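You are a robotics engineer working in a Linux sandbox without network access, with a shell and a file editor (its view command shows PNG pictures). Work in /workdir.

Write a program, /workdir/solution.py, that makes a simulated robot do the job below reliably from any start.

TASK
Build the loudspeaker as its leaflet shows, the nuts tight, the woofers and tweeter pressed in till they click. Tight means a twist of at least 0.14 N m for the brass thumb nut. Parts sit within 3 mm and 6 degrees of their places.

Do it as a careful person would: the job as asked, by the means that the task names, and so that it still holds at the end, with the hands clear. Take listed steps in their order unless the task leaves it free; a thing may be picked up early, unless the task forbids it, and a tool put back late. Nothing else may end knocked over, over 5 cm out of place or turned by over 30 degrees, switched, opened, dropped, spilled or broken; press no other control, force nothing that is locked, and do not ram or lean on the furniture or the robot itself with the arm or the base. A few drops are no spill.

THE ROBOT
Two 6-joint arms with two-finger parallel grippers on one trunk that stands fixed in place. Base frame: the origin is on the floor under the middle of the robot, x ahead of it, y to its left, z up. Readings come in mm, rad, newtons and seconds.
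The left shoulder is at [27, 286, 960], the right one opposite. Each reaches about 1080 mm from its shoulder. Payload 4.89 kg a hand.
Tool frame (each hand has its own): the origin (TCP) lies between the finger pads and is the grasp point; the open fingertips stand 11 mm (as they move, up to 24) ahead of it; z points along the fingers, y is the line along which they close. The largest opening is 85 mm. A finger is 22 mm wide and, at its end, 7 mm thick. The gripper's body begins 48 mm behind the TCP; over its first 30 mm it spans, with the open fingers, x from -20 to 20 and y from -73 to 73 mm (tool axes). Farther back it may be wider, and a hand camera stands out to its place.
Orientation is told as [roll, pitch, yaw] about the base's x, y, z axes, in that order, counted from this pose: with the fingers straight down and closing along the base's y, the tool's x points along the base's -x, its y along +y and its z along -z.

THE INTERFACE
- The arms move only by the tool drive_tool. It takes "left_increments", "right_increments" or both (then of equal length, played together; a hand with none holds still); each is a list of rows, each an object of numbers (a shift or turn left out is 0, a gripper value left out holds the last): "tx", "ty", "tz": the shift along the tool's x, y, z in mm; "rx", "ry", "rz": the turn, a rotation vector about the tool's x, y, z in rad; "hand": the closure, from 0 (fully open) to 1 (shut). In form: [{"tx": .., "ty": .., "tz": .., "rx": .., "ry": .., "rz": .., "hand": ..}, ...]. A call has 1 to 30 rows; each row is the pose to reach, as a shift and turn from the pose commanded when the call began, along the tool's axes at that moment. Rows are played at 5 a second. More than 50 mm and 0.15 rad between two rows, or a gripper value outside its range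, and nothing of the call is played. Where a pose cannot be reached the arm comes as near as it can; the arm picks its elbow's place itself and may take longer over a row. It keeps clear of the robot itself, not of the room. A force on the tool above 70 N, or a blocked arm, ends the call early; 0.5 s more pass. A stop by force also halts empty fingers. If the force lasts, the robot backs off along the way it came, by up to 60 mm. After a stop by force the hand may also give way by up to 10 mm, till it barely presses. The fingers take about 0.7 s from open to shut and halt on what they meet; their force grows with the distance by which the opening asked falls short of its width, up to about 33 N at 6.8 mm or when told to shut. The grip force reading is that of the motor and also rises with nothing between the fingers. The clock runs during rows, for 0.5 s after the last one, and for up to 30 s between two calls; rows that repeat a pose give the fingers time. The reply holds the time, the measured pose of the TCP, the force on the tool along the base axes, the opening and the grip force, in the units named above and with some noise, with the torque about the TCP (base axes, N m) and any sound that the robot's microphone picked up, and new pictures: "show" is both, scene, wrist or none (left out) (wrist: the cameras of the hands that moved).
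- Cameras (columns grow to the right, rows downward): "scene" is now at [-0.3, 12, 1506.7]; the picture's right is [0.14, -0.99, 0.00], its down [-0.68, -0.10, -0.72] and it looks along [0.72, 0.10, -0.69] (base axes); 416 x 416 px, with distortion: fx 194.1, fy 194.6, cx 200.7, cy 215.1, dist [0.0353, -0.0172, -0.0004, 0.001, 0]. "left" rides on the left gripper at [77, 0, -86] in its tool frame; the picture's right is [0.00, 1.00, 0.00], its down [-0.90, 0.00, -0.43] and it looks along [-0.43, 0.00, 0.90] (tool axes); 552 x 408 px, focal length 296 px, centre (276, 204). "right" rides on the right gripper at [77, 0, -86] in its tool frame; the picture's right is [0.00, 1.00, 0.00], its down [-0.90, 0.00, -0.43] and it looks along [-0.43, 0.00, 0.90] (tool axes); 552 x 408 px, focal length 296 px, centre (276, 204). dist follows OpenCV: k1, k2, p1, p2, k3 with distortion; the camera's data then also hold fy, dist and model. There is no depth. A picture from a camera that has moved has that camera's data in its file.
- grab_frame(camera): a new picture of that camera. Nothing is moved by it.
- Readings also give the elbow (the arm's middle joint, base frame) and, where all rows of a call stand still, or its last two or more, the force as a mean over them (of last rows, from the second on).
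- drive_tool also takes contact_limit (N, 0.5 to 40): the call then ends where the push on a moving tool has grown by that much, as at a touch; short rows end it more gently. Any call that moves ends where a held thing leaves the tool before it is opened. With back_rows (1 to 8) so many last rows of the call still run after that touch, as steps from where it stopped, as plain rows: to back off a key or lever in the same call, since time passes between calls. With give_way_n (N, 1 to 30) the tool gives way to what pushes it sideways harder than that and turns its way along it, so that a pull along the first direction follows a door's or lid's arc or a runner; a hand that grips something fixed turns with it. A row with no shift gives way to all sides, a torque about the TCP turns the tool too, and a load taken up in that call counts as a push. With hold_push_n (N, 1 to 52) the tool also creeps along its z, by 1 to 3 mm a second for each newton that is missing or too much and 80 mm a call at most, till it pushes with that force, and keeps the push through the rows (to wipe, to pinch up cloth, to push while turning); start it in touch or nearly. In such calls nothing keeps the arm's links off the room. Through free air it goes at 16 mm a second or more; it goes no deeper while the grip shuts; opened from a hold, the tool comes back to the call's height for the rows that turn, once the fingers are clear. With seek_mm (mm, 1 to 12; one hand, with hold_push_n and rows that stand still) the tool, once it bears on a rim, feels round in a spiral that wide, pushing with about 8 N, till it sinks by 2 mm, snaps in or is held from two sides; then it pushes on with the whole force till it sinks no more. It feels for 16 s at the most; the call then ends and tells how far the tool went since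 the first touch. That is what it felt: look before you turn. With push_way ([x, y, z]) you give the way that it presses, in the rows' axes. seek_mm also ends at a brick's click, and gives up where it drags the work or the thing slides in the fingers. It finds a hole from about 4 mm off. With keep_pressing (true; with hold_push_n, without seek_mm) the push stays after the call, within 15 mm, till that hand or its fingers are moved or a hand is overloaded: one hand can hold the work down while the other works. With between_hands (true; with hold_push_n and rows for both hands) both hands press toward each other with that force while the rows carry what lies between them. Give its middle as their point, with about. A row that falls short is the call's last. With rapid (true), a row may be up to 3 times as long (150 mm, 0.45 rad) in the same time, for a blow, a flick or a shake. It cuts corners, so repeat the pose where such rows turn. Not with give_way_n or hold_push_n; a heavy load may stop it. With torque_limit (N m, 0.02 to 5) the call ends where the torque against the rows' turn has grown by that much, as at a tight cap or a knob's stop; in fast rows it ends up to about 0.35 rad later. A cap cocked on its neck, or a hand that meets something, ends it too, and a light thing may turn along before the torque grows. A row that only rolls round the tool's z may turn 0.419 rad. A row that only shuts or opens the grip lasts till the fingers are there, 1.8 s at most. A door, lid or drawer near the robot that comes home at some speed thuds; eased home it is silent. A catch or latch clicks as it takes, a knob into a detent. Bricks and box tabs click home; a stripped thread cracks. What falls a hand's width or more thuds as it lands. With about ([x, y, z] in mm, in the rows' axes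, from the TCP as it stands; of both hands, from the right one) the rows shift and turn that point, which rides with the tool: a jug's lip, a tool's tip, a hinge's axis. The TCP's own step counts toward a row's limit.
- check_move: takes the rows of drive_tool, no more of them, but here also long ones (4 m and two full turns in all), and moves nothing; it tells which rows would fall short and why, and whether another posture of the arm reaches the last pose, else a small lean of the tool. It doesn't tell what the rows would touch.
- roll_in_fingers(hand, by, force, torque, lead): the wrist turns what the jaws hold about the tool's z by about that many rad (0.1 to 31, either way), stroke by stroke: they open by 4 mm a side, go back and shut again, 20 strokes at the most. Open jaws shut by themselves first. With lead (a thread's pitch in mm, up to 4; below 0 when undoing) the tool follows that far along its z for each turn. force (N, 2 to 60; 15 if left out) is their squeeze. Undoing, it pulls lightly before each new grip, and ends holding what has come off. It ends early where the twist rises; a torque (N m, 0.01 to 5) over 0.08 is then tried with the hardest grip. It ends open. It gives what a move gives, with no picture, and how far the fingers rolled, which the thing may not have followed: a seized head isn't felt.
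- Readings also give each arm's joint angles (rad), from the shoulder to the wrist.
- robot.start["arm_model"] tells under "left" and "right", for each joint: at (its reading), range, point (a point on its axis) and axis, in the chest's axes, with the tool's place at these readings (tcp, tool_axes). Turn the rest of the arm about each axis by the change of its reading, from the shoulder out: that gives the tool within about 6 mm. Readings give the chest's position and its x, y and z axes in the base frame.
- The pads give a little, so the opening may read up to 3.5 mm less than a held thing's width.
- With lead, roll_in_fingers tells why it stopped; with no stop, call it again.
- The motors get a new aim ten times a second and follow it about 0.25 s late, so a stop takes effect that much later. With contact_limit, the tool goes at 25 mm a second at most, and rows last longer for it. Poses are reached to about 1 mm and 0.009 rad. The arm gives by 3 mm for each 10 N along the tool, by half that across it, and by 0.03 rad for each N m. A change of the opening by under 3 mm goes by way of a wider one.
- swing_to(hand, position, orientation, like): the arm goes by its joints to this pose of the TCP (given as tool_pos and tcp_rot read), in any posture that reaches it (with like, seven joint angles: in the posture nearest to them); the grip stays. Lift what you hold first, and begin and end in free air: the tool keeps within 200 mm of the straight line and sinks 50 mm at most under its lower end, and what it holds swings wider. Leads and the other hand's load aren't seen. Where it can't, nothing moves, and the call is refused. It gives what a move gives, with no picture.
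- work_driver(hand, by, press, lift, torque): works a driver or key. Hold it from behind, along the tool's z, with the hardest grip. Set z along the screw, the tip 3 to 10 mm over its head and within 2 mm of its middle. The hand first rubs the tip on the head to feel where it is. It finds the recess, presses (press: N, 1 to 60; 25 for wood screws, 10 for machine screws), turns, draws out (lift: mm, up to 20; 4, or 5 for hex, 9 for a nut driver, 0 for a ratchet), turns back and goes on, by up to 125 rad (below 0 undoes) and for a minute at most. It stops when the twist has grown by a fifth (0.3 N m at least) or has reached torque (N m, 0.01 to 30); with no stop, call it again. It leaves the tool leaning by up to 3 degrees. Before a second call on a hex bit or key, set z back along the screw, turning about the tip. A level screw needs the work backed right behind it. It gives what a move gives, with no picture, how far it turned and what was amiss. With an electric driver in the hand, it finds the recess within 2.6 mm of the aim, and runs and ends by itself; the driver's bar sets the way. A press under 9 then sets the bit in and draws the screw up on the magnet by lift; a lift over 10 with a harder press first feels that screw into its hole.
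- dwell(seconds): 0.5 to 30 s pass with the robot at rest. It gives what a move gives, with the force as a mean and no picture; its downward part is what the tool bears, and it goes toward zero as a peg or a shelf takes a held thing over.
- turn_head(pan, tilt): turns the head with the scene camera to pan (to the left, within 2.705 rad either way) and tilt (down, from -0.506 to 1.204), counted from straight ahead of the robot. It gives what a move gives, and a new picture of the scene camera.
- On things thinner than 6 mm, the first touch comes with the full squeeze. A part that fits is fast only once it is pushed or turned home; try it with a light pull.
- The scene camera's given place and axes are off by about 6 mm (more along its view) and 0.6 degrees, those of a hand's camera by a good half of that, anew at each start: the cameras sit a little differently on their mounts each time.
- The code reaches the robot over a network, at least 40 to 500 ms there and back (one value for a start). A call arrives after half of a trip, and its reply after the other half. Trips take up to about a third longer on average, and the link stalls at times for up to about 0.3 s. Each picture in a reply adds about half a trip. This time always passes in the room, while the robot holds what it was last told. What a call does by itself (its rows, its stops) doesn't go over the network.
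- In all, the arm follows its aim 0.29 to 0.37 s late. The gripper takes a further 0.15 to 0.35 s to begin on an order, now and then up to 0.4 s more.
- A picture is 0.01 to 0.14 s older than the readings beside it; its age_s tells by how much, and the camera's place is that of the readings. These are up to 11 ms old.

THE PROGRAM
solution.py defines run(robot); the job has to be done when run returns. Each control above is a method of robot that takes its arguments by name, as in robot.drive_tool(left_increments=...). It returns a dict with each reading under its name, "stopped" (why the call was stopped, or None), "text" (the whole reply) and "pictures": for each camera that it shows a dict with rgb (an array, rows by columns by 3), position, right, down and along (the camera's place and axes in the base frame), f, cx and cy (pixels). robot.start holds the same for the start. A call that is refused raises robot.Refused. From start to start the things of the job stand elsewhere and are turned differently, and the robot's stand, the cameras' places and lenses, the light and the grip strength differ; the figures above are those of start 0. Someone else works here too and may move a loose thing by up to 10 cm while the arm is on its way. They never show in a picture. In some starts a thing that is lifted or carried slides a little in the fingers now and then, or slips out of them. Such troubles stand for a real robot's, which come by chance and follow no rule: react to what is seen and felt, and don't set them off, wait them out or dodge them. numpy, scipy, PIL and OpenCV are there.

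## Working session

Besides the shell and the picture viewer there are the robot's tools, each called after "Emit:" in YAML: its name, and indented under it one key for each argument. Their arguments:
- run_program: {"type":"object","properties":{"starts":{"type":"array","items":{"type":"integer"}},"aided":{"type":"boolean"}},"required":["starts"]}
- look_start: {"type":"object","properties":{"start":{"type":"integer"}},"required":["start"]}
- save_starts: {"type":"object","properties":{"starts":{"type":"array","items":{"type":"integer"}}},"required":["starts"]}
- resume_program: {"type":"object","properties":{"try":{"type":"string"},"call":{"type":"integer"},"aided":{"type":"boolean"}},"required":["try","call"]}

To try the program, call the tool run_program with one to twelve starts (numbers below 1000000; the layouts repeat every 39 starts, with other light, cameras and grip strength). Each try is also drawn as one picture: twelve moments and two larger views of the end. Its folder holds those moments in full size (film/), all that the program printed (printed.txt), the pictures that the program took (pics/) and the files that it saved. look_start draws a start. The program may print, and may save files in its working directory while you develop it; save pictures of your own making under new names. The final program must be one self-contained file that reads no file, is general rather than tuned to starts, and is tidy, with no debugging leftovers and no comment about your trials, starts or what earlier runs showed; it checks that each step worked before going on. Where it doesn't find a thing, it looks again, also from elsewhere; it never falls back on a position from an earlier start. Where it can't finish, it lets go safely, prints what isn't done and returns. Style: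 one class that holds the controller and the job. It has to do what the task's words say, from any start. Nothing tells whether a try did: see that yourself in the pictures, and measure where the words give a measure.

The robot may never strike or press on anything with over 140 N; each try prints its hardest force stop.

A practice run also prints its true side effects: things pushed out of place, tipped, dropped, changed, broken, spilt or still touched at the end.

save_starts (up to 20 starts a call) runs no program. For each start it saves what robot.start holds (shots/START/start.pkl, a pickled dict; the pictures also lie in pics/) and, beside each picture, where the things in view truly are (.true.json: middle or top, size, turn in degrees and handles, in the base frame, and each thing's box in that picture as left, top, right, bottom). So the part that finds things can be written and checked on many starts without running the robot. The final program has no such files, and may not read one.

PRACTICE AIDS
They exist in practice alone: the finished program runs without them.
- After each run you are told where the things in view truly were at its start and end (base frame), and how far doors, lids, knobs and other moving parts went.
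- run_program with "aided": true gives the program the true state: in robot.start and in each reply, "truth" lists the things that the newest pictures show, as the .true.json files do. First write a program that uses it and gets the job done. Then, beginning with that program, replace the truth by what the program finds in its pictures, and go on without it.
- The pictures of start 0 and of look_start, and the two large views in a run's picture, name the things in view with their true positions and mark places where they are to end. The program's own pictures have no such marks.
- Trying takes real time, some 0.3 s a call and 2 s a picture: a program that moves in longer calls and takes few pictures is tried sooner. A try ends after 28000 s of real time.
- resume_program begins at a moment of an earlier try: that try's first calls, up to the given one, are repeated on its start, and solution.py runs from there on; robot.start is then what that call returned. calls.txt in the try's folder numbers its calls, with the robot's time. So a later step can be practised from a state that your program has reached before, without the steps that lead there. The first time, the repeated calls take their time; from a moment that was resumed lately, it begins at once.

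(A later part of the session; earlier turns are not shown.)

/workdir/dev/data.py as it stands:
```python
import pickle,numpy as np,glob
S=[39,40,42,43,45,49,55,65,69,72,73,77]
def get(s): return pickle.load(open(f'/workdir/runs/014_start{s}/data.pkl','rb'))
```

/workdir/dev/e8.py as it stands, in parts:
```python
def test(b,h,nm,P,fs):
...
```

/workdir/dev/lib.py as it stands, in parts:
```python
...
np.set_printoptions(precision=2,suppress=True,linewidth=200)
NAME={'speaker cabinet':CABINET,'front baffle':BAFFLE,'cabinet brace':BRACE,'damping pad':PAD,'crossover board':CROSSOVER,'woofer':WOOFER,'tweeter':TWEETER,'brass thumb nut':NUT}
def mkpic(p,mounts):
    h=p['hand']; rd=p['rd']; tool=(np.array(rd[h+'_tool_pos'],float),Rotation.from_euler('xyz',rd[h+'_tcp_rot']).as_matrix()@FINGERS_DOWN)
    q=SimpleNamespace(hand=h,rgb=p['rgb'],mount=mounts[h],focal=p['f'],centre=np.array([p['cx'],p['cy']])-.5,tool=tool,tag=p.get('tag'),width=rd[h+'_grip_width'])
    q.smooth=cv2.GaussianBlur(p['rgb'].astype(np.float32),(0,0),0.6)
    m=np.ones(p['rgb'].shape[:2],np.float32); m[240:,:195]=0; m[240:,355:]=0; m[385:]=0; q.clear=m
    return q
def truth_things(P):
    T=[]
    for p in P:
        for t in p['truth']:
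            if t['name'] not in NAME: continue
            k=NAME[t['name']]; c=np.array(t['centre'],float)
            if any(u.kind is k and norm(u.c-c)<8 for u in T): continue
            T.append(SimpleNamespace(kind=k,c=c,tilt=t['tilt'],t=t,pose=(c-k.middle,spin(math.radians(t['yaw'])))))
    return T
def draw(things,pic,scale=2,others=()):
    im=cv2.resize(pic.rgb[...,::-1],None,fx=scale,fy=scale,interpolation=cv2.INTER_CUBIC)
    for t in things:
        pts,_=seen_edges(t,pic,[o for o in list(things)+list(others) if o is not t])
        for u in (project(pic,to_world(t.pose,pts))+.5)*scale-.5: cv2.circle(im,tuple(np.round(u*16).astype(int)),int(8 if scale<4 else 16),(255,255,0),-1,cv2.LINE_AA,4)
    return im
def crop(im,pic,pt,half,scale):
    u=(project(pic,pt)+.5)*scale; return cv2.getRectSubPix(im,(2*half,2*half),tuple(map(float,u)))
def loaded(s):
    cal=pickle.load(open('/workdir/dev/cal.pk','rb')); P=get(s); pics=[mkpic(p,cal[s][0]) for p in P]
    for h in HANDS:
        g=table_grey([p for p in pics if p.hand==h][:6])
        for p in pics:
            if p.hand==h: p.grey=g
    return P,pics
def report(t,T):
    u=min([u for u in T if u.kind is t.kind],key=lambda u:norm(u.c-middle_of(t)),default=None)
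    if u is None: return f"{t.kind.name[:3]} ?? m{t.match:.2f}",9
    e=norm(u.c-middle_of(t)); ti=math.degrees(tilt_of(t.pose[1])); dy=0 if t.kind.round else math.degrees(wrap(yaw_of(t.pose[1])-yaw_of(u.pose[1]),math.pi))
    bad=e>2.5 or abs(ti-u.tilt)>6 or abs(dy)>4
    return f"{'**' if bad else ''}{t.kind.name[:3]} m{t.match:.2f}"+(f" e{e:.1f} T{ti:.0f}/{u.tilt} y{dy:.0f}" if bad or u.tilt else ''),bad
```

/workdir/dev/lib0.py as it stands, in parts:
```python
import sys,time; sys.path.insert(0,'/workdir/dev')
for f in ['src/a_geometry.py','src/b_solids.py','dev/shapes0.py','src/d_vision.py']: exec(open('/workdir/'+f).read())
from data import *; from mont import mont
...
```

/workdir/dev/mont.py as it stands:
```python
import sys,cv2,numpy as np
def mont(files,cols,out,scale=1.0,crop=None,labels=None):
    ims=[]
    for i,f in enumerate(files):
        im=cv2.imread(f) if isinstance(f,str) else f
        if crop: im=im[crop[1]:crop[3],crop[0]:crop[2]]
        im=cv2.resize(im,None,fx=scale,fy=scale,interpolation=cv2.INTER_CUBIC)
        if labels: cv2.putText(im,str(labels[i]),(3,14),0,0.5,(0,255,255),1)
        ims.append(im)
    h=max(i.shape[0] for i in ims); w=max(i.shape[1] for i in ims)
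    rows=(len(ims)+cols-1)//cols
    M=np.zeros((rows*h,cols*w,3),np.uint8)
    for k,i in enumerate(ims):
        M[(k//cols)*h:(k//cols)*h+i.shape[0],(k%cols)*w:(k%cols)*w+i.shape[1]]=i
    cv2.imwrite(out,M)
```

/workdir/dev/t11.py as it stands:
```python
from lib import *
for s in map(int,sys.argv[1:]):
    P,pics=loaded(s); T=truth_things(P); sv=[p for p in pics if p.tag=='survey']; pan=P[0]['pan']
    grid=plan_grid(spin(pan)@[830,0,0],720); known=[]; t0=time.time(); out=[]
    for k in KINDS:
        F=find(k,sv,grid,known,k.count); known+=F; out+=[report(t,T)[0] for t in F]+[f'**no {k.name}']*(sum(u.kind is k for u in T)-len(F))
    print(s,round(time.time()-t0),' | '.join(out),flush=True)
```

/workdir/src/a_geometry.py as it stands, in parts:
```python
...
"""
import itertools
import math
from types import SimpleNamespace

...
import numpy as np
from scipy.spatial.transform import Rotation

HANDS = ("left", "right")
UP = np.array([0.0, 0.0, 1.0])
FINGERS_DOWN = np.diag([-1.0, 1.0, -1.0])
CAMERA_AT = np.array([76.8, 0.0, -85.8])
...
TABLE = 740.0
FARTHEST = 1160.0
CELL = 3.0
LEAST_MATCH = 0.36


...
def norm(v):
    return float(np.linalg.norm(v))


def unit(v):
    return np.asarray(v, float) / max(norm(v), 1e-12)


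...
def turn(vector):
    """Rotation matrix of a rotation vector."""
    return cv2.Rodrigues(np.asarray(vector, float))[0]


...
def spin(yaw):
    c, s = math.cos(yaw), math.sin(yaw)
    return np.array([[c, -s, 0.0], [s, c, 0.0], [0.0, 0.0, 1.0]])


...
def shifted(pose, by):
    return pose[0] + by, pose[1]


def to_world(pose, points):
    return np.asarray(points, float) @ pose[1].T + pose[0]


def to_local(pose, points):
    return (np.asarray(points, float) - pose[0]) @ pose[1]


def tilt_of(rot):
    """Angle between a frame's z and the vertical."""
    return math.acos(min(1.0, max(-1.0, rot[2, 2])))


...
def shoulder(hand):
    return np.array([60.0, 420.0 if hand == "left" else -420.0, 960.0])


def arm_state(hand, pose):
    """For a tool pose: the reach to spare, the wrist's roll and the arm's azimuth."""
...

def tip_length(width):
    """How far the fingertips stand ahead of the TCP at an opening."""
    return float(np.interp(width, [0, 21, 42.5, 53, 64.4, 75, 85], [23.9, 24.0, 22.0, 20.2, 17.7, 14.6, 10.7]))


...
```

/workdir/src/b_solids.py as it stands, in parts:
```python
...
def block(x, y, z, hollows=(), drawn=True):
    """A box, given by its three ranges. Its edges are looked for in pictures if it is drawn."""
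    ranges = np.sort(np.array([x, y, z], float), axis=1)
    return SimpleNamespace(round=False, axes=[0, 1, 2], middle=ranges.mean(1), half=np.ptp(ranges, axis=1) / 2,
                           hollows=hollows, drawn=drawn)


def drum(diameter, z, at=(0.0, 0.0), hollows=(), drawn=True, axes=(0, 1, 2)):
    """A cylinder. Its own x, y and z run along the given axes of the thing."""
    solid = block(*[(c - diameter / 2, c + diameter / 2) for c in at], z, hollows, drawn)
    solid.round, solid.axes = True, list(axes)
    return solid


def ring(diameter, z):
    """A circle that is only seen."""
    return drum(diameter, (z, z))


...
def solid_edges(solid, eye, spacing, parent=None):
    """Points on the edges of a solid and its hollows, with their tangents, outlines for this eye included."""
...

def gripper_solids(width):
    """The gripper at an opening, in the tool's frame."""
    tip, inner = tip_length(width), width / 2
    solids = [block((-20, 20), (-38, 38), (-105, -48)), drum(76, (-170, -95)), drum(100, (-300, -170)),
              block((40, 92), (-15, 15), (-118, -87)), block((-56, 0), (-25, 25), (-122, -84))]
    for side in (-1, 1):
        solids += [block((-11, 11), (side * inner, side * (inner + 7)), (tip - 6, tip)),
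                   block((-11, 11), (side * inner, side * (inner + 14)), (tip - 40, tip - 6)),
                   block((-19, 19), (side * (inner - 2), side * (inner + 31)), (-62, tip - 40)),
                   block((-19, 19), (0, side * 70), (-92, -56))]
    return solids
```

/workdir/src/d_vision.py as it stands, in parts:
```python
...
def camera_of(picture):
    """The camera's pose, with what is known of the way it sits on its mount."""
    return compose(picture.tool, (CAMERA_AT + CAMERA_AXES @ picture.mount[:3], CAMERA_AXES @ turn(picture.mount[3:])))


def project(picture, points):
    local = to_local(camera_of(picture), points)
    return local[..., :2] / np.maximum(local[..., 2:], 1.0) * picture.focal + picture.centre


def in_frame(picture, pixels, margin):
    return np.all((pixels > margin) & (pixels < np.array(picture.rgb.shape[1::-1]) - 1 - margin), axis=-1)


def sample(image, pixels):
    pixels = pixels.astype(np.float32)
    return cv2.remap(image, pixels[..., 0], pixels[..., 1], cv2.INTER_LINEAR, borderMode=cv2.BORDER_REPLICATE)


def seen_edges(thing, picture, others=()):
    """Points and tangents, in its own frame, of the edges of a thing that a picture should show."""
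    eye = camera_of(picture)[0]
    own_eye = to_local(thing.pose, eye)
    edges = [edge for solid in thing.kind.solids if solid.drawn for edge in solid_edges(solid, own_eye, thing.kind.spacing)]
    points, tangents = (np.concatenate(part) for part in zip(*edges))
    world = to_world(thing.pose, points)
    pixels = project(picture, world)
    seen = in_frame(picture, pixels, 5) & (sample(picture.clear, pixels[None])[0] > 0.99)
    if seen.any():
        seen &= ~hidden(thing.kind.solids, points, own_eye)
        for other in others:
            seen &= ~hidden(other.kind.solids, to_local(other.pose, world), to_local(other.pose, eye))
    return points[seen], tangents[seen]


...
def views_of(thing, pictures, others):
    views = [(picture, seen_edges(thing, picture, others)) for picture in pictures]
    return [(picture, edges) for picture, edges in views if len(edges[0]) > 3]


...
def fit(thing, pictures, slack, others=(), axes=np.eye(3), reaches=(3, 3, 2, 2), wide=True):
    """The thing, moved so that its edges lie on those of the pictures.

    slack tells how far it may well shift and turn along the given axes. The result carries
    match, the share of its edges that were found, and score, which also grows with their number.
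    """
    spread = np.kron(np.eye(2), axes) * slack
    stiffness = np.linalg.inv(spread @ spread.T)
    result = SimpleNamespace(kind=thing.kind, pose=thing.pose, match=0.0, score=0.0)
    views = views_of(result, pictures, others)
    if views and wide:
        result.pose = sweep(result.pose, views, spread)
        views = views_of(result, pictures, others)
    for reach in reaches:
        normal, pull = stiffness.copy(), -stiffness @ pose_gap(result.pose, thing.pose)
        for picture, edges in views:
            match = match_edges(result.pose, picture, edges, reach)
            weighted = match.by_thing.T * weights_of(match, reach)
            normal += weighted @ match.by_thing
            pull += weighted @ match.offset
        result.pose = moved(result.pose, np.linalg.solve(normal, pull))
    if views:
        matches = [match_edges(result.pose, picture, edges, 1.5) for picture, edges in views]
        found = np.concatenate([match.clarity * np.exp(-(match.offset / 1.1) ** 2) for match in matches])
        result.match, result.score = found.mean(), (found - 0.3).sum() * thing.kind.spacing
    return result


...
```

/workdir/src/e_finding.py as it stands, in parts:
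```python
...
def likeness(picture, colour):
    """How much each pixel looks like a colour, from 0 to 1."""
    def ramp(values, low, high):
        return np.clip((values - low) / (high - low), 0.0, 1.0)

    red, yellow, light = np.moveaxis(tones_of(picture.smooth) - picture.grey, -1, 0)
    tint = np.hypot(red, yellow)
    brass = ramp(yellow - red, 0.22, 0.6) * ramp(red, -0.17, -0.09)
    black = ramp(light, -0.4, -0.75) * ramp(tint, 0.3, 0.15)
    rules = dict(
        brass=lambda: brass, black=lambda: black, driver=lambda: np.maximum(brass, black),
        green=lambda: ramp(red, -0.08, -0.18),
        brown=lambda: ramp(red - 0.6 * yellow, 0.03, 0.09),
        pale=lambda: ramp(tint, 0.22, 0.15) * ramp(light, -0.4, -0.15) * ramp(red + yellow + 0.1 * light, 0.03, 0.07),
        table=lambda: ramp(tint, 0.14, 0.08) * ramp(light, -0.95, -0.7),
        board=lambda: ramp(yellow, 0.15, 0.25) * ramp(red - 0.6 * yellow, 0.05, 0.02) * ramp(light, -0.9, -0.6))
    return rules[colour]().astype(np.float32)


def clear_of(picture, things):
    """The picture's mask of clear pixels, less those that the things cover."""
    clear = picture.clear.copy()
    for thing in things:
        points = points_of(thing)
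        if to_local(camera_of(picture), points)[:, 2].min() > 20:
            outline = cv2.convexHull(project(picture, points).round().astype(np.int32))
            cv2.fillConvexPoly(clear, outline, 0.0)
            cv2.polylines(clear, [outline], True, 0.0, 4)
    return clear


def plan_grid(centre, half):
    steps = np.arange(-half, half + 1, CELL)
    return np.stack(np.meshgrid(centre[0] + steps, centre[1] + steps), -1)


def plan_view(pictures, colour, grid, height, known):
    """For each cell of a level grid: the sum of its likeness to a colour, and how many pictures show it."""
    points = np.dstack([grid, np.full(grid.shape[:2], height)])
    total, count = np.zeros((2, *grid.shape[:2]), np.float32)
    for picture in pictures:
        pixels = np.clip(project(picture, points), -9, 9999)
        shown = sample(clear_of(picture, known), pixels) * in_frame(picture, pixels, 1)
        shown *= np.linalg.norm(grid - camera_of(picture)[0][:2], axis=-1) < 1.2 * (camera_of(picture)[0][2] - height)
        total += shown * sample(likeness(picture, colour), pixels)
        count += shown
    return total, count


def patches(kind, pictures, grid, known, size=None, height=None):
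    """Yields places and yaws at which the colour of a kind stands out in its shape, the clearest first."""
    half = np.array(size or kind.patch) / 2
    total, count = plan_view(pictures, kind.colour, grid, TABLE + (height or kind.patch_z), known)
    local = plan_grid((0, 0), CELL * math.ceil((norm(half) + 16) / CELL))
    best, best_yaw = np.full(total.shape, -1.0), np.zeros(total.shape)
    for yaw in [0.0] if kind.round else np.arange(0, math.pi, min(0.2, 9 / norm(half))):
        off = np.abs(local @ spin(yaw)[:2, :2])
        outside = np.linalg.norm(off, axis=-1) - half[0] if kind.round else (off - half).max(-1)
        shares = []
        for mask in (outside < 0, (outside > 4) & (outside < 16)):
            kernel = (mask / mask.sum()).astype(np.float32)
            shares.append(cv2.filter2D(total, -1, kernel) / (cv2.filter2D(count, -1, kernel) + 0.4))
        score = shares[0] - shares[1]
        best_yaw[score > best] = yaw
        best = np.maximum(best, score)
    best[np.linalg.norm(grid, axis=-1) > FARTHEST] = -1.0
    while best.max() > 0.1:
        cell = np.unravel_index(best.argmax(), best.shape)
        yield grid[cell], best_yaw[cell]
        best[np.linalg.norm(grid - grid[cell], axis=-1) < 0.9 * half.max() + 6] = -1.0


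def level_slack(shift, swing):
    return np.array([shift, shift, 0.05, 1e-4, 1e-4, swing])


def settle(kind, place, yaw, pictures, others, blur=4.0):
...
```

```bash
cd /workdir; python - <<'E'
s=open('src/a_geometry.py').read()
s=s.replace("import itertools\nimport math\n","import functools\nimport itertools\nimport math\nimport re\n").replace("from scipy.spatial.transform","from scipy.spatial import ConvexHull\nfrom scipy.spatial.transform")
s=s.replace("LEAST_MATCH = 0.36\n","LEAST_MATCH = 0.4\nEASY_REACH = 888.0\nCLEAR_HEIGHT = TABLE + 110.0\nOPEN = 85.0\nAT_REST = (np.zeros(3), np.eye(3))\n")
s=s.replace('''def tip_length(width):''','''def pulled_in(hand, pose):
    """The pose, shifted toward the shoulder as far as the arm needs."""
    inward = unit((shoulder(hand) - pose[0]) * [1, 1, 0])
    for _ in range(60):
        if arm_state(hand, pose)[0] > 8:
            break
        pose = shifted(pose, 4 * inward)
    return pose


def within_reach(hand, points):
    """Whether a hand comes down straight on these places."""
    return np.linalg.norm((points - shoulder(hand))[..., :2], axis=-1) < EASY_REACH


def nearer_hand(point):
    return min(HANDS, key=lambda hand: norm((point - shoulder(hand))[:2]))


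def heading_to(hand, point):
    way = point - shoulder(hand)
    return math.atan2(way[1], way[0])


def tip_length(width):''')
open('src/a_geometry.py','w').write(s)

s=open('src/b_solids.py').read()
s=s[:s.index('def gripper_solids')]+'''def finger_solids(width):
    """Palm and fingers at an opening, in the tool's frame."""
    tip, inner = tip_length(width), width / 2
    solids = [block((-20, 20), (-38, 38), (-80, -48))]
    for side in SIDES:
        solids += [block((-11, 11), (side * inner, side * (inner + 7)), (tip - 38, tip)),
                   block((-8, 8), (side * (inner + 7), side * (inner + 14.5)), (tip - 38, tip - 5)),
                   block((-19, 19), (side * (inner - 1), side * (inner + 31)), (-58, tip - 40))]
    return solids


def hand_solids():
    """Knuckles, body, wrist, camera and plug, in the tool's frame."""
    return [block((-19, 19), (-70, 70), (-95, -56)), drum(76, (-170, -80)), drum(100, (-300, -170)),
            block((30, 92), (-15, 15), (-118, -85)), block((-56, 0), (-25, 25), (-122, -84))]
'''
open('src/b_solids.py','w').write(s)
s=open('src/a_geometry.py').read()
s=s.replace('HANDS = ("left", "right")\n','HANDS = ("left", "right")\nSIDES = (-1, 1)\n')
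open('src/a_geometry.py','w').write(s)

s=open('src/d_vision.py').read()
s=s.replace('''        result.match, result.score = found.mean(), (found - 0.3).sum() * thing.kind.spacing''','''        result.match = found.sum() / (len(found) + 12)
        result.score = (found - 0.3).sum() * thing.kind.spacing''')
s=s.replace("result = SimpleNamespace(kind=thing.kind, pose=thing.pose, match=0.0, score=0.0)","result = thing_at(thing.kind, thing.pose)")
s=s.replace('''def seen_edges(''','''def picture_of(shot, hand, tool, width, mount, grey):
    """A hand camera's picture. It shares mount and grey with all others of that camera."""
    picture = SimpleNamespace(hand=hand, tool=tool, width=width, mount=mount, grey=grey, focal=shot["f"],
                              centre=np.array([shot["cx"], shot["cy"]]) - 0.5,
                              smooth=cv2.GaussianBlur(shot["rgb"].astype(np.float32), (0, 0), 0.6))
    picture.clear = np.ones(picture.smooth.shape[:2], np.float32)
    for solid in finger_solids(width):
        corners = solid.middle + (solid.half + 1.5) * np.array(list(itertools.product(SIDES, repeat=3)))
        blank_out(picture.clear, picture, to_world(tool, corners))
    return picture


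def blank_out(mask, picture, points):
    """Clears the pixels of a mask that the hull of some points covers."""
    points = points[to_local(camera_of(picture), points)[:, 2] > 15]
    if len(points):
        outline = cv2.convexHull(project(picture, points).round().astype(np.int32))
        cv2.fillConvexPoly(mask, outline, 0.0)
        cv2.polylines(mask, [outline], True, 0.0, 4)


def changed(picture, **changes):
    return SimpleNamespace(**{**vars(picture), **changes})


def seen_edges(''')
s=s.replace("picture.rgb.shape[1::-1]","picture.smooth.shape[1::-1]")
open('src/d_vision.py','w').write(s)
E
cat > src/c_parts.py <<'E'


# ---------------------------------------------------------------- the parts

def kind_of(name, solids, **facts):
    """A kind of thing. Its frame lies in the middle of its underside.

    count: how many there are
    colour, patch, patch_z: the patch of colour by which it is found from above
    rests: the heights over the table at which it may stand
    lying: the tilts at which it can lie, apart from upright
    stand: what it rests on at first, and what stays behind
    grips: the ways to hold it
    seats: its places in the cabinet's frame
    entry: from how far above its seat it may catch on something
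    """
    kind = SimpleNamespace(name=name, solids=solids, count=1, spacing=2.0, round=False, rests=(0, 8), lying=(),
                           stand=[])
    vars(kind).update(facts)
    kind.points = np.vstack([edge[0] for solid in solids for edge in solid_edges(solid, 1e4 * UP, 5.0)])
    kind.middle = (kind.points.min(0) + kind.points.max(0)) / 2
    kind.radius = np.linalg.norm(kind.points - kind.middle, axis=1).max()
    return kind


def grips_at(centre, width, depth, yaws, fitting=True):
    """Grips round a centre, with the fingertips so deep past it. A fitting grip suits the part's seat."""
    return [SimpleNamespace(centre=np.array(centre, float), width=width, depth=depth, yaw=yaw, fitting=fitting)
            for yaw in yaws]


ALONG_X, ALONG_Y = (math.pi / 2, -math.pi / 2), (0.0, math.pi)
ALL_ROUND = np.arange(24) * math.pi / 12
STUDS = [(112.5, 42.5), (-112.5, -42.5), (112.5, -42.5), (-112.5, 42.5)]
BOX = [block((-125, 125), (-55, 55), (0, 74), [block((-113.2, 113.2), (-43.2, 43.2), (12, 200))])]
BAFFLE_HOLES = [drum(44.7, (-200, 200), (72 * side, 0)) for side in SIDES] + [drum(32.7, (-200, 200))]

CABINET = kind_of(
    "cabinet", BOX + [drum(3.6, (74, 96), at) for at in STUDS] + [drum(9.4, (12, 16), (0, 28 * side)) for side in SIDES],
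    spacing=4.0, colour="brown", patch=(250, 110), patch_z=60, rests=(0,),
    grips=[grip for side in SIDES for x in (0, 65, -65) for grip in grips_at((x, 49 * side, 66), 12, 12, ALONG_Y)]
    + [grip for side in SIDES for grip in grips_at((119 * side, 0, 66), 12, 12, ALONG_X)])
CLOSED_CABINET = kind_of(
    "cabinet", BOX + [block((-125, 125), (-55, 55), (74, 82.8), BAFFLE_HOLES)] + [drum(3.6, (83, 96), at) for at in STUDS],
    spacing=4.0, colour="pale", patch=(250, 110), patch_z=83, rests=(0,))
BOARD = kind_of(
    "board", [block((-135, 135), (-155, 155), (0, 8))],
    count=2, spacing=5.0, colour="wood", patch=(270, 310), patch_z=8, rests=(0,))
CROSSOVER = kind_of(
    "crossover board",
    [block((-22, 22), (-36.1, 36.1), (0, 1.2), [drum(4.6, (-9, 9), (0, 28 * side)) for side in SIDES]),
     drum(29.5, (1.2, 23.7))] + [drum(8.5, (1.2, 15), (15 * side, 22 * side)) for side in SIDES],
    colour="green", patch=(44, 72), patch_z=6, lying=(1.9, 3.14),
    grips=grips_at((0, 0, 17), 29.5, 6, ALONG_X) + grips_at((0, 0, 17), 29.5, 6, ALL_ROUND, False),
    seats=[(0, 0, 16)], entry=12)
PAD = kind_of(
    "damping pad", [block((-25.5, 25.5), (-28.5, 28.5), (0.8, 18.8))],
    count=2, colour="pale", patch=(52, 58), patch_z=22, lying=(1.57,),
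    grips=grips_at((0, 0, 14), 52, 4, ALONG_X) + grips_at((0, 0, 14), 58, 4, ALONG_Y, False),
    seats=[(74.7 * side, 0, 12) for side in SIDES], entry=8)
BRACE = kind_of(
    "brace", [block((-2.9, 2.9), (-42.1, 42.1), (0.3, 59.6), [drum(34.3, (-50, 50), (0, 30), axes=(1, 2, 0))])],
    count=2, spacing=1.5, colour="brown", patch=(14, 84), patch_z=50, rests=(8,), lying=(1.57,),
    stand=[block((3.5 * side, 12 * side), (-26, 26), (0, 10)) for side in SIDES],
    grips=grips_at((0, 0, 53), 6, 7, ALONG_X), seats=[(36 * side, 0, 12) for side in SIDES], entry=62)
BAFFLE = kind_of(
    "baffle", [block((-125, 125), (-55, 55), (0, 8.8), BAFFLE_HOLES + [drum(5.7, (-50, 50), at) for at in STUDS])],
    spacing=4.0, colour="pale", patch=(250, 110), patch_z=27, rests=(20, 0, 8),
    stand=[block((36 * side - 6, 36 * side + 6), (-66, 66), (-12, 0)) for side in SIDES],
    grips=[grip for side in SIDES for grip in grips_at((32.3 * side, 0, 4.4), 39.5, 7.4, ALONG_X)],
    seats=[(0, 0, 74)], entry=22)
NUT = kind_of(
    "thumb nut", [drum(20.8, (3.8, 12.7), hollows=[drum(5, (-9, 20))]), drum(14, (0, 3.8))],
    count=4, spacing=1.2, round=True, colour="brass", patch=(21, 21), patch_z=14, lying=(0.85, 1.57, 3.14),
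    grips=grips_at((0, 0, 8.3), 22, 3.3, ALL_ROUND), seats=[(*at, 83) for at in STUDS], entry=13)
TWEETER = kind_of(
    "tweeter",
    [drum(41.6, (18, 25.4), hollows=[drum(33, (0, 50), drawn=False)]), drum(28, (0, 17)), ring(32.6, 26.6), ring(17, 22.4)],
    round=True, colour="black", patch=(40, 40), patch_z=24, lying=(1.15, 3.14),
    grips=grips_at((0, 0, 22), 42, 3.2, ALL_ROUND), seats=[(0, 0, 66.8)], entry=17, rim=(30, 26.6))
WOOFER = kind_of(
    "woofer",
    [drum(55.8, (28, 35.4), hollows=[drum(47, (0, 50), drawn=False)]), drum(40, (0, 27)),
     ring(46.8, 36.4), ring(37.3, 33.9), ring(13.4, 28.9)],
    count=2, round=True, colour="driver", patch=(54, 54), patch_z=32, lying=(1.26, 3.14),
    grips=grips_at((0, 0, 32), 56, 3.2, ALL_ROUND), seats=[(72 * side, 0, 57) for side in SIDES], entry=27, rim=(44, 36.4))
LEAFLET_ORDER = (CROSSOVER, PAD, BRACE, BAFFLE, NUT, TWEETER, WOOFER)
SEARCH_ORDER = (BAFFLE, CROSSOVER, BRACE, WOOFER, TWEETER, PAD, NUT)

OPEN_FINGERS = kind_of("fingers", [face for side in SIDES for face in (
    block((11, 11), (44.1 * side, 49.2 * side), (-26.7, 7.9)),
    block((-10.6, 11), (42.5 * side, 42.5 * side), (-26.7, 10.7)))], spacing=1.0)


@functools.lru_cache(None)
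def gripper_kind(width):
    return kind_of("gripper", finger_solids(width) + hand_solids())


def thing_at(kind, pose):
    return SimpleNamespace(kind=kind, pose=pose, match=0.0, score=0.0)


def gripper_at(pose, width):
    return thing_at(gripper_kind(round(width)), pose)


def middle_of(thing):
    return to_world(thing.pose, thing.kind.middle)


def points_of(thing):
    return to_world(thing.pose, thing.kind.points)


def lowest(thing):
    return points_of(thing)[:, 2].min()


def without(things, thing):
    return [other for other in things if other is not thing]


def resting(kind, place, level, rot):
    """The pose of a part that lies on a level, with its middle over a place."""
    offset = rot @ kind.middle
    sunk = (kind.points @ rot[2]).min() - kind.points[:, 2].min()
    return np.array([place[0] - offset[0], place[1] - offset[1], level - sunk]), rot
E
python - <<'E'
s=open('/workdir/src/e_finding.py').read()
a=s.index('def clear_of'); b=s.index('def plan_grid')
s=s[:a]+s[b:]
s=s.replace('''        table=lambda: ramp(tint, 0.14, 0.08) * ramp(light, -0.95, -0.7),
        board=lambda''','''        wood=lambda''')
s=s[:s.index('def plan_view')]+'''def plan_view(pictures, colour, grid, height, known):
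    """For each cell of a level grid: its likeness to a colour, and whether it is seen past the known things."""
    points = np.dstack([grid, np.full(grid.shape[:2], height)])
    total, count = np.zeros((2, *grid.shape[:2]), np.float32)
    for picture in pictures:
        clear, eye = picture.clear.copy(), camera_of(picture)[0]
        for thing in known:
            blank_out(clear, picture, points_of(thing))
        pixels = np.clip(project(picture, points), -9, 9999)
        shown = sample(clear, pixels) * in_frame(picture, pixels, 1)
        shown *= np.linalg.norm(grid - eye[:2], axis=-1) < 1.5 * (eye[2] - height)
        total += shown * sample(likeness(picture, colour), pixels)
        count += shown
    return total / np.maximum(count, 1.0), np.minimum(count, 1.0)


def patches(kind, pictures, grid, known, base):
    """Yields places and yaws at which the colour of a kind stands out in its shape, the clearest first."""
    half = np.array(kind.patch) / 2
    alike, seen = plan_view(pictures, kind.colour, grid, base + kind.patch_z, known)
    local = plan_grid((0, 0), CELL * math.ceil((norm(half) + 16) / CELL))
    best, best_yaw = np.full(alike.shape, -1.0), np.zeros(alike.shape)
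    for yaw in [0.0] if kind.round else np.arange(0, math.pi, min(0.2, 9 / norm(half))):
        off = np.abs(local @ spin(yaw)[:2, :2])
        outside = np.linalg.norm(off, axis=-1) - half[0] if kind.round else (off - half).max(-1)
        inner, band = (mask.astype(np.float32) / mask.sum() for mask in (outside < 0, (outside > 4) & (outside < 16)))
        score = cv2.filter2D(alike + 0.3 * (1 - seen), -1, inner) - cv2.filter2D(alike + 0.6 * (1 - seen), -1, band)
        best_yaw[score > best] = yaw
        best = np.maximum(best, score)
    best[(np.linalg.norm(grid, axis=-1) > FARTHEST) | (cv2.filter2D(alike, -1, inner) < 0.1)] = -1.0
    while best.max() > 0.08:
        cell = np.unravel_index(best.argmax(), best.shape)
        yield grid[cell], best_yaw[cell]
        best[np.linalg.norm(grid - grid[cell], axis=-1) < 0.9 * half.max() + 6] = -1.0


def level_slack(shift, swing):
    """How far a thing that stands level may shift and turn."""
    return np.array([shift, shift, 0.05, 1e-4, 1e-4, swing])


def swing_of(kind, shift):
    """The turn about its own z that goes with a shift."""
    return 1e-4 if kind.round else shift / kind.radius


def refit(thing, pictures, others, shift=1.5):
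    """Fits a thing anew near its pose. One that stands level stays so."""
    swing = swing_of(thing.kind, shift)
    slack = level_slack(shift, swing) if is_level(thing) else np.array([shift, shift, shift, 0.06, 0.06, swing])
    return fit(thing, pictures, slack, others, thing.pose[1])


def is_level(thing):
    return tilt_of(thing.pose[1]) < 0.01


def settle(kind, place, yaw, pictures, others, base):
    """The thing of a kind that best explains the pictures near a place, however it lies there."""
    pictures = [picture for picture in pictures
                if in_frame(picture, project(picture, np.array([*place, base + kind.patch_z])), -kind.radius)]
    others = [other for other in others if norm(other.pose[0][:2] - place) < other.kind.radius + kind.radius + 70]
    shift = 3.0 + kind.radius / 25
    swing = swing_of(kind, shift)
    yaws = (yaw, yaw + math.pi / 2) if max(kind.patch) < 1.2 * min(kind.patch) and not kind.round else (yaw,)

    def tried(level, rot, slack):
        return fit(thing_at(kind, resting(kind, place, base + level, rot)), pictures, slack, others, rot)

    def best_of(things):
        sound = [thing for thing in things if thing.match and base - 4 < lowest(thing) < base + max(kind.rests) + 6]
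        return max(sound, key=lambda thing: thing.score, default=thing_at(kind, None))

    upright = best_of([tried(level, spin(yaw), level_slack(shift, swing)) for level in kind.rests for yaw in yaws])
    if kind.rests == (0,):
        return upright
    lean = min(0.13, 8 / kind.radius)
    tilted = [tried(np.median(kind.rests), spin(yaw), np.array([shift, shift, 4, lean, lean, swing])) for yaw in yaws]
    if upright.match < 0.7:
        if kind.round:
            rots = [spin(heading) @ turn([0, tilt, 0]) for tilt in kind.lying for heading in ALL_ROUND[::3 if tilt < 3 else 24]]
        else:
            rots = [spin(yaw + k * math.pi / 2) @ turn(side * tilt * axis) for tilt in kind.lying for k in (0, 1)
                    for axis in np.eye(3)[:2] for side in SIDES]
        tilted += [tried(4, rot, np.array([shift, shift, shift, 0.2, 0.2, swing])) for rot in rots]
    tilted = best_of(tilted)
    if tilted.match:
        tilted = best_of([tilted, refit(tilted, pictures, others)])
    return tilted if tilted.match and tilted.score > 1.08 * upright.score else upright


def find(kind, pictures, grid, known, wanted, fixtures=(), base=TABLE):
    """Up to so many things of a kind that the pictures show on a grid, apart from the known ones."""
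    found = []
    for place, yaw in itertools.islice(patches(kind, pictures, grid, known, base), wanted + 3):
        if all(norm(place - middle_of(thing)[:2]) > kind.radius for thing in found):
            thing = settle(kind, place, yaw, pictures, [*known, *fixtures], base)
            if thing.match > LEAST_MATCH:
                found.append(thing)
        if sum(thing.match > 0.68 for thing in found) >= wanted:
            break
    found.sort(key=lambda thing: -thing.match)
    return [thing for index, thing in enumerate(found)
            if all(norm(middle_of(thing) - middle_of(other)) > kind.radius for other in found[:index])][:wanted]
'''
open('/workdir/src/e_finding.py','w').write(s)
s=open('/workdir/dev/lib.py').read()
a=s.index("    q=SimpleNamespace(hand=h"); b=s.index("def truth_things")
s=s[:a]+"    q=picture_of(p,h,tool,rd[h+'_grip_width'],mounts[h],None); q.rgb=p['rgb']; q.tag=p.get('tag'); return q\n"+s[b:]
s=s.replace("'brass thumb nut':NUT}","'brass thumb nut':NUT,'speaker parts board':BOARD,'speaker panel board':BOARD}")
s=s.replace("e=norm(u.c-middle_of(t));","e=norm((u.c-middle_of(t))[:2 if t.kind is BOARD else 3]);")
open('/workdir/dev/lib.py','w').write(s)
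s=open('/workdir/dev/t11.py').read()
s=s.replace("for k in KINDS:","for k in (CABINET,BAFFLE,BOARD)+SEARCH_ORDER[1:]:").replace("F=find(k,sv,grid,known,k.count); known+=F;","F=find(k,sv,grid,[t for t in known if t.kind is not BOARD],k.count,[t for t in known if t.kind is BOARD]); known+=F;")
open('/workdir/dev/t11.py','w').write(s)
E
cd dev; grep -h -A12 "board" ../shots/2/pics/000_scene.true.json | tr -d ' \n' | grep -o '"name":"speaker[a-z]*board"[^}]*' | cut -c1-140;  export OMP_NUM_THREADS=1 OPENBLAS_NUM_THREADS=1; (python t11.py 39 40 42 43 45 49 > /tmp/a.txt &  python t11.py 55 65 69 72 73 77 > /tmp/b.txt; wait); cat /tmp/a.txt /tmp/b.txt | sed 's/ | /|/g; s/ m0\././g'
```

```text
"name":"speakerpartsboard","centre":[776.0,-236.0,744.0],"size":[270.0,310.0,8.0],"yaw":-88.0,"tilt":0,"foot_top_z":[740.0,748.0],"box":[232
"name":"speakerpanelboard","centre":[762.0,404.0,750.0],"size":[270.0,310.0,20.0],"yaw":-89.0,"tilt":0,"foot_top_z":[740.0,760.0],"box":[120
39 17 cab.75|baf.86|boa.65|boa.56|cro.83|bra.78|bra.76|woo.75|woo.74 e0.4 T16/18 y0|twe.75|dam.75|dam.70|thu.82|thu.82|thu.81|thu.77
40 26 cab.67|baf.82|boa.61|boa.60|cro.72|bra.77|**bra.77 e488.7 T19/0 y-12|woo.74|woo.63|twe.59|dam.74|dam.72|thu.80|thu.75|thu.74|**thu.62 e193.4 T60/90 y0
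42 13 cab.79|baf.87|boa.65|boa.57|cro.87|bra.80|bra.79|woo.74|woo.72|twe.73|dam.79|dam.74 e1.0 T10/9 y0|thu.79|thu.77|thu.77|**thu.73 e100.1 T0/0 y0
43 16 cab.79|baf.86|boa.64|boa.60|cro.86|bra.82|bra.77|woo.72|woo.71|twe.67|dam.84|dam.79 e0.5 T11/11 y1|thu.77|thu.74|**thu.73 e1.1 T53/44 y0|thu.72
45 19 cab.74|baf.87|boa.64|boa.64|cro.82|bra.79|bra.75|woo.70|woo.67|twe.61|dam.73|dam.67 e0.4 T8/7 y-0|thu.80|thu.77|thu.73|thu.71
49 20 cab.69|baf.84|boa.62|boa.61|cro.81|**bra.76 e704.3 T97/0 y17|bra.73|woo.72|woo.65|twe.60|dam.77 e0.6 T9/10 y-0|dam.67|thu.77|thu.76|thu.75|thu.68
55 17 cab.77|baf.82|boa.64|boa.61|cro.79|bra.80|bra.76|woo.75|woo.72|twe.67 e1.1 T64/66 y0|dam.76|dam.71|thu.79|thu.79|thu.79|thu.74
65 15 cab.78|baf.87|boa.62|boa.60|cro.81 e0.3 T15/16 y-0|bra.82|**bra.70 e388.1 T15/0 y3|woo.77|woo.74|twe.71|dam.81|dam.78 e1.3 T9/8 y1|thu.82|thu.82|thu.78|thu.78
69 18 cab.66|baf.87|boa.63|**boa.60 e464.0 T0/0 y-1|cro.80 e0.6 T15/15 y0|bra.75|bra.74|woo.72|woo.70|twe.67|dam.73|dam.69|thu.79|thu.77|thu.73|thu.65 e0.6 T90/90 y0
72 16 cab.79|baf.86|boa.65|boa.64|cro.85|bra.80|bra.79|woo.76|woo.71 e1.1 T72/72 y0|twe.70|dam.76|dam.74 e1.5 T9/9 y-1|thu.82|thu.82|thu.79|**thu.68 e304.5 T7/0 y0
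73 18 cab.70|baf.83|boa.63|boa.61|cro.82|bra.75|bra.72|woo.71|**woo.71 e142.6 T179/0 y0|**twe.59 e915.8 T89/0 y0|dam.75|dam.64|**thu.78 e1.5 T7/0 y0|thu.78|thu.78|thu.70
77 18 cab.73|baf.81|boa.58|boa.56|cro.82|bra.79|bra.75|woo.75|woo.68|twe.58|dam.70|dam.65|thu.77|thu.76 e1.2 T57/52 y0|thu.74|**thu.71 e1.4 T22/16 y0
```

```bash
cd /workdir/dev
cat > t13.py <<'E'
from lib import *
ims=[]
for s in map(int,sys.argv[1:]):
    P,pics=loaded(s); T=truth_things(P); sv=[p for p in pics if p.tag=='survey']; pan=P[0]['pan']
    grid=plan_grid(spin(pan)@[830,0,0],720); known=[]
    for k in (CABINET,BAFFLE,BOARD)+SEARCH_ORDER[1:]:
        F=find(k,sv,grid,[t for t in known if t.kind is not BOARD],k.count,[t for t in known if t.kind is BOARD]); known+=F
        for t in F:
            if min([norm((u.c-middle_of(t))[:2]) for u in T if u.kind is k]+[999])>20:
                V=views_of(t,sv,without(known,t)); print(s,k.name,middle_of(t).round(),round(t.match,2),round(t.score),[len(e[0]) for p,e in V],'missed',[u.c for u in T if u.kind is k and min(norm(u.c-middle_of(f)) for f in F)>20])
                p=max(V,key=lambda v:len(v[1][0]))[0]; ims.append(crop(draw([t],p,2),p,middle_of(t),110,2))
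mont(ims,5,f'/tmp/fp{sys.argv[1]}.png')
E
export OMP_NUM_THREADS=1 OPENBLAS_NUM_THREADS=1; (python t13.py 40 42 49 65 > /tmp/a.txt &  python t13.py 69 72 73 > /tmp/b.txt; wait); cat /tmp/a.txt /tmp/b.txt; python -c "
from mont import mont; mont(['/tmp/fp40.png','/tmp/fp69.png'],1,'../v/a.png')"
```

```text
40 brace [1054.  -12.  779.] 0.77 245 [372] missed [array([682., 305., 778.])]
40 thumb nut [1079. -124.  754.] 0.62 51 [107] missed [array([890., -84., 751.])]
42 thumb nut [937. 603. 754.] 0.73 67 [109] missed [array([559., 318., 746.])]
49 brace [ 652. -454.  782.] 0.76 223 [90, 204] missed [array([751., 243., 778.])]
65 brace [990. 192. 778.] 0.7 405 [278, 372] missed [array([636., 352., 778.])]
69 board [ 837. -625.  744.] 0.6 270 [124, 33] missed [array([ 770., -166.,  744.])]
72 thumb nut [1145. -152.  751.] 0.68 59 [108] missed [array([ 599., -310.,  754.])]
73 woofer [ 839. -326.  756.] 0.71 189 [91, 91] missed [array([ 637., -160.,  763.])]
73 tweeter [586. 554. 758.] 0.59 145 [226] missed [array([ 839., -326.,  761.])]
```

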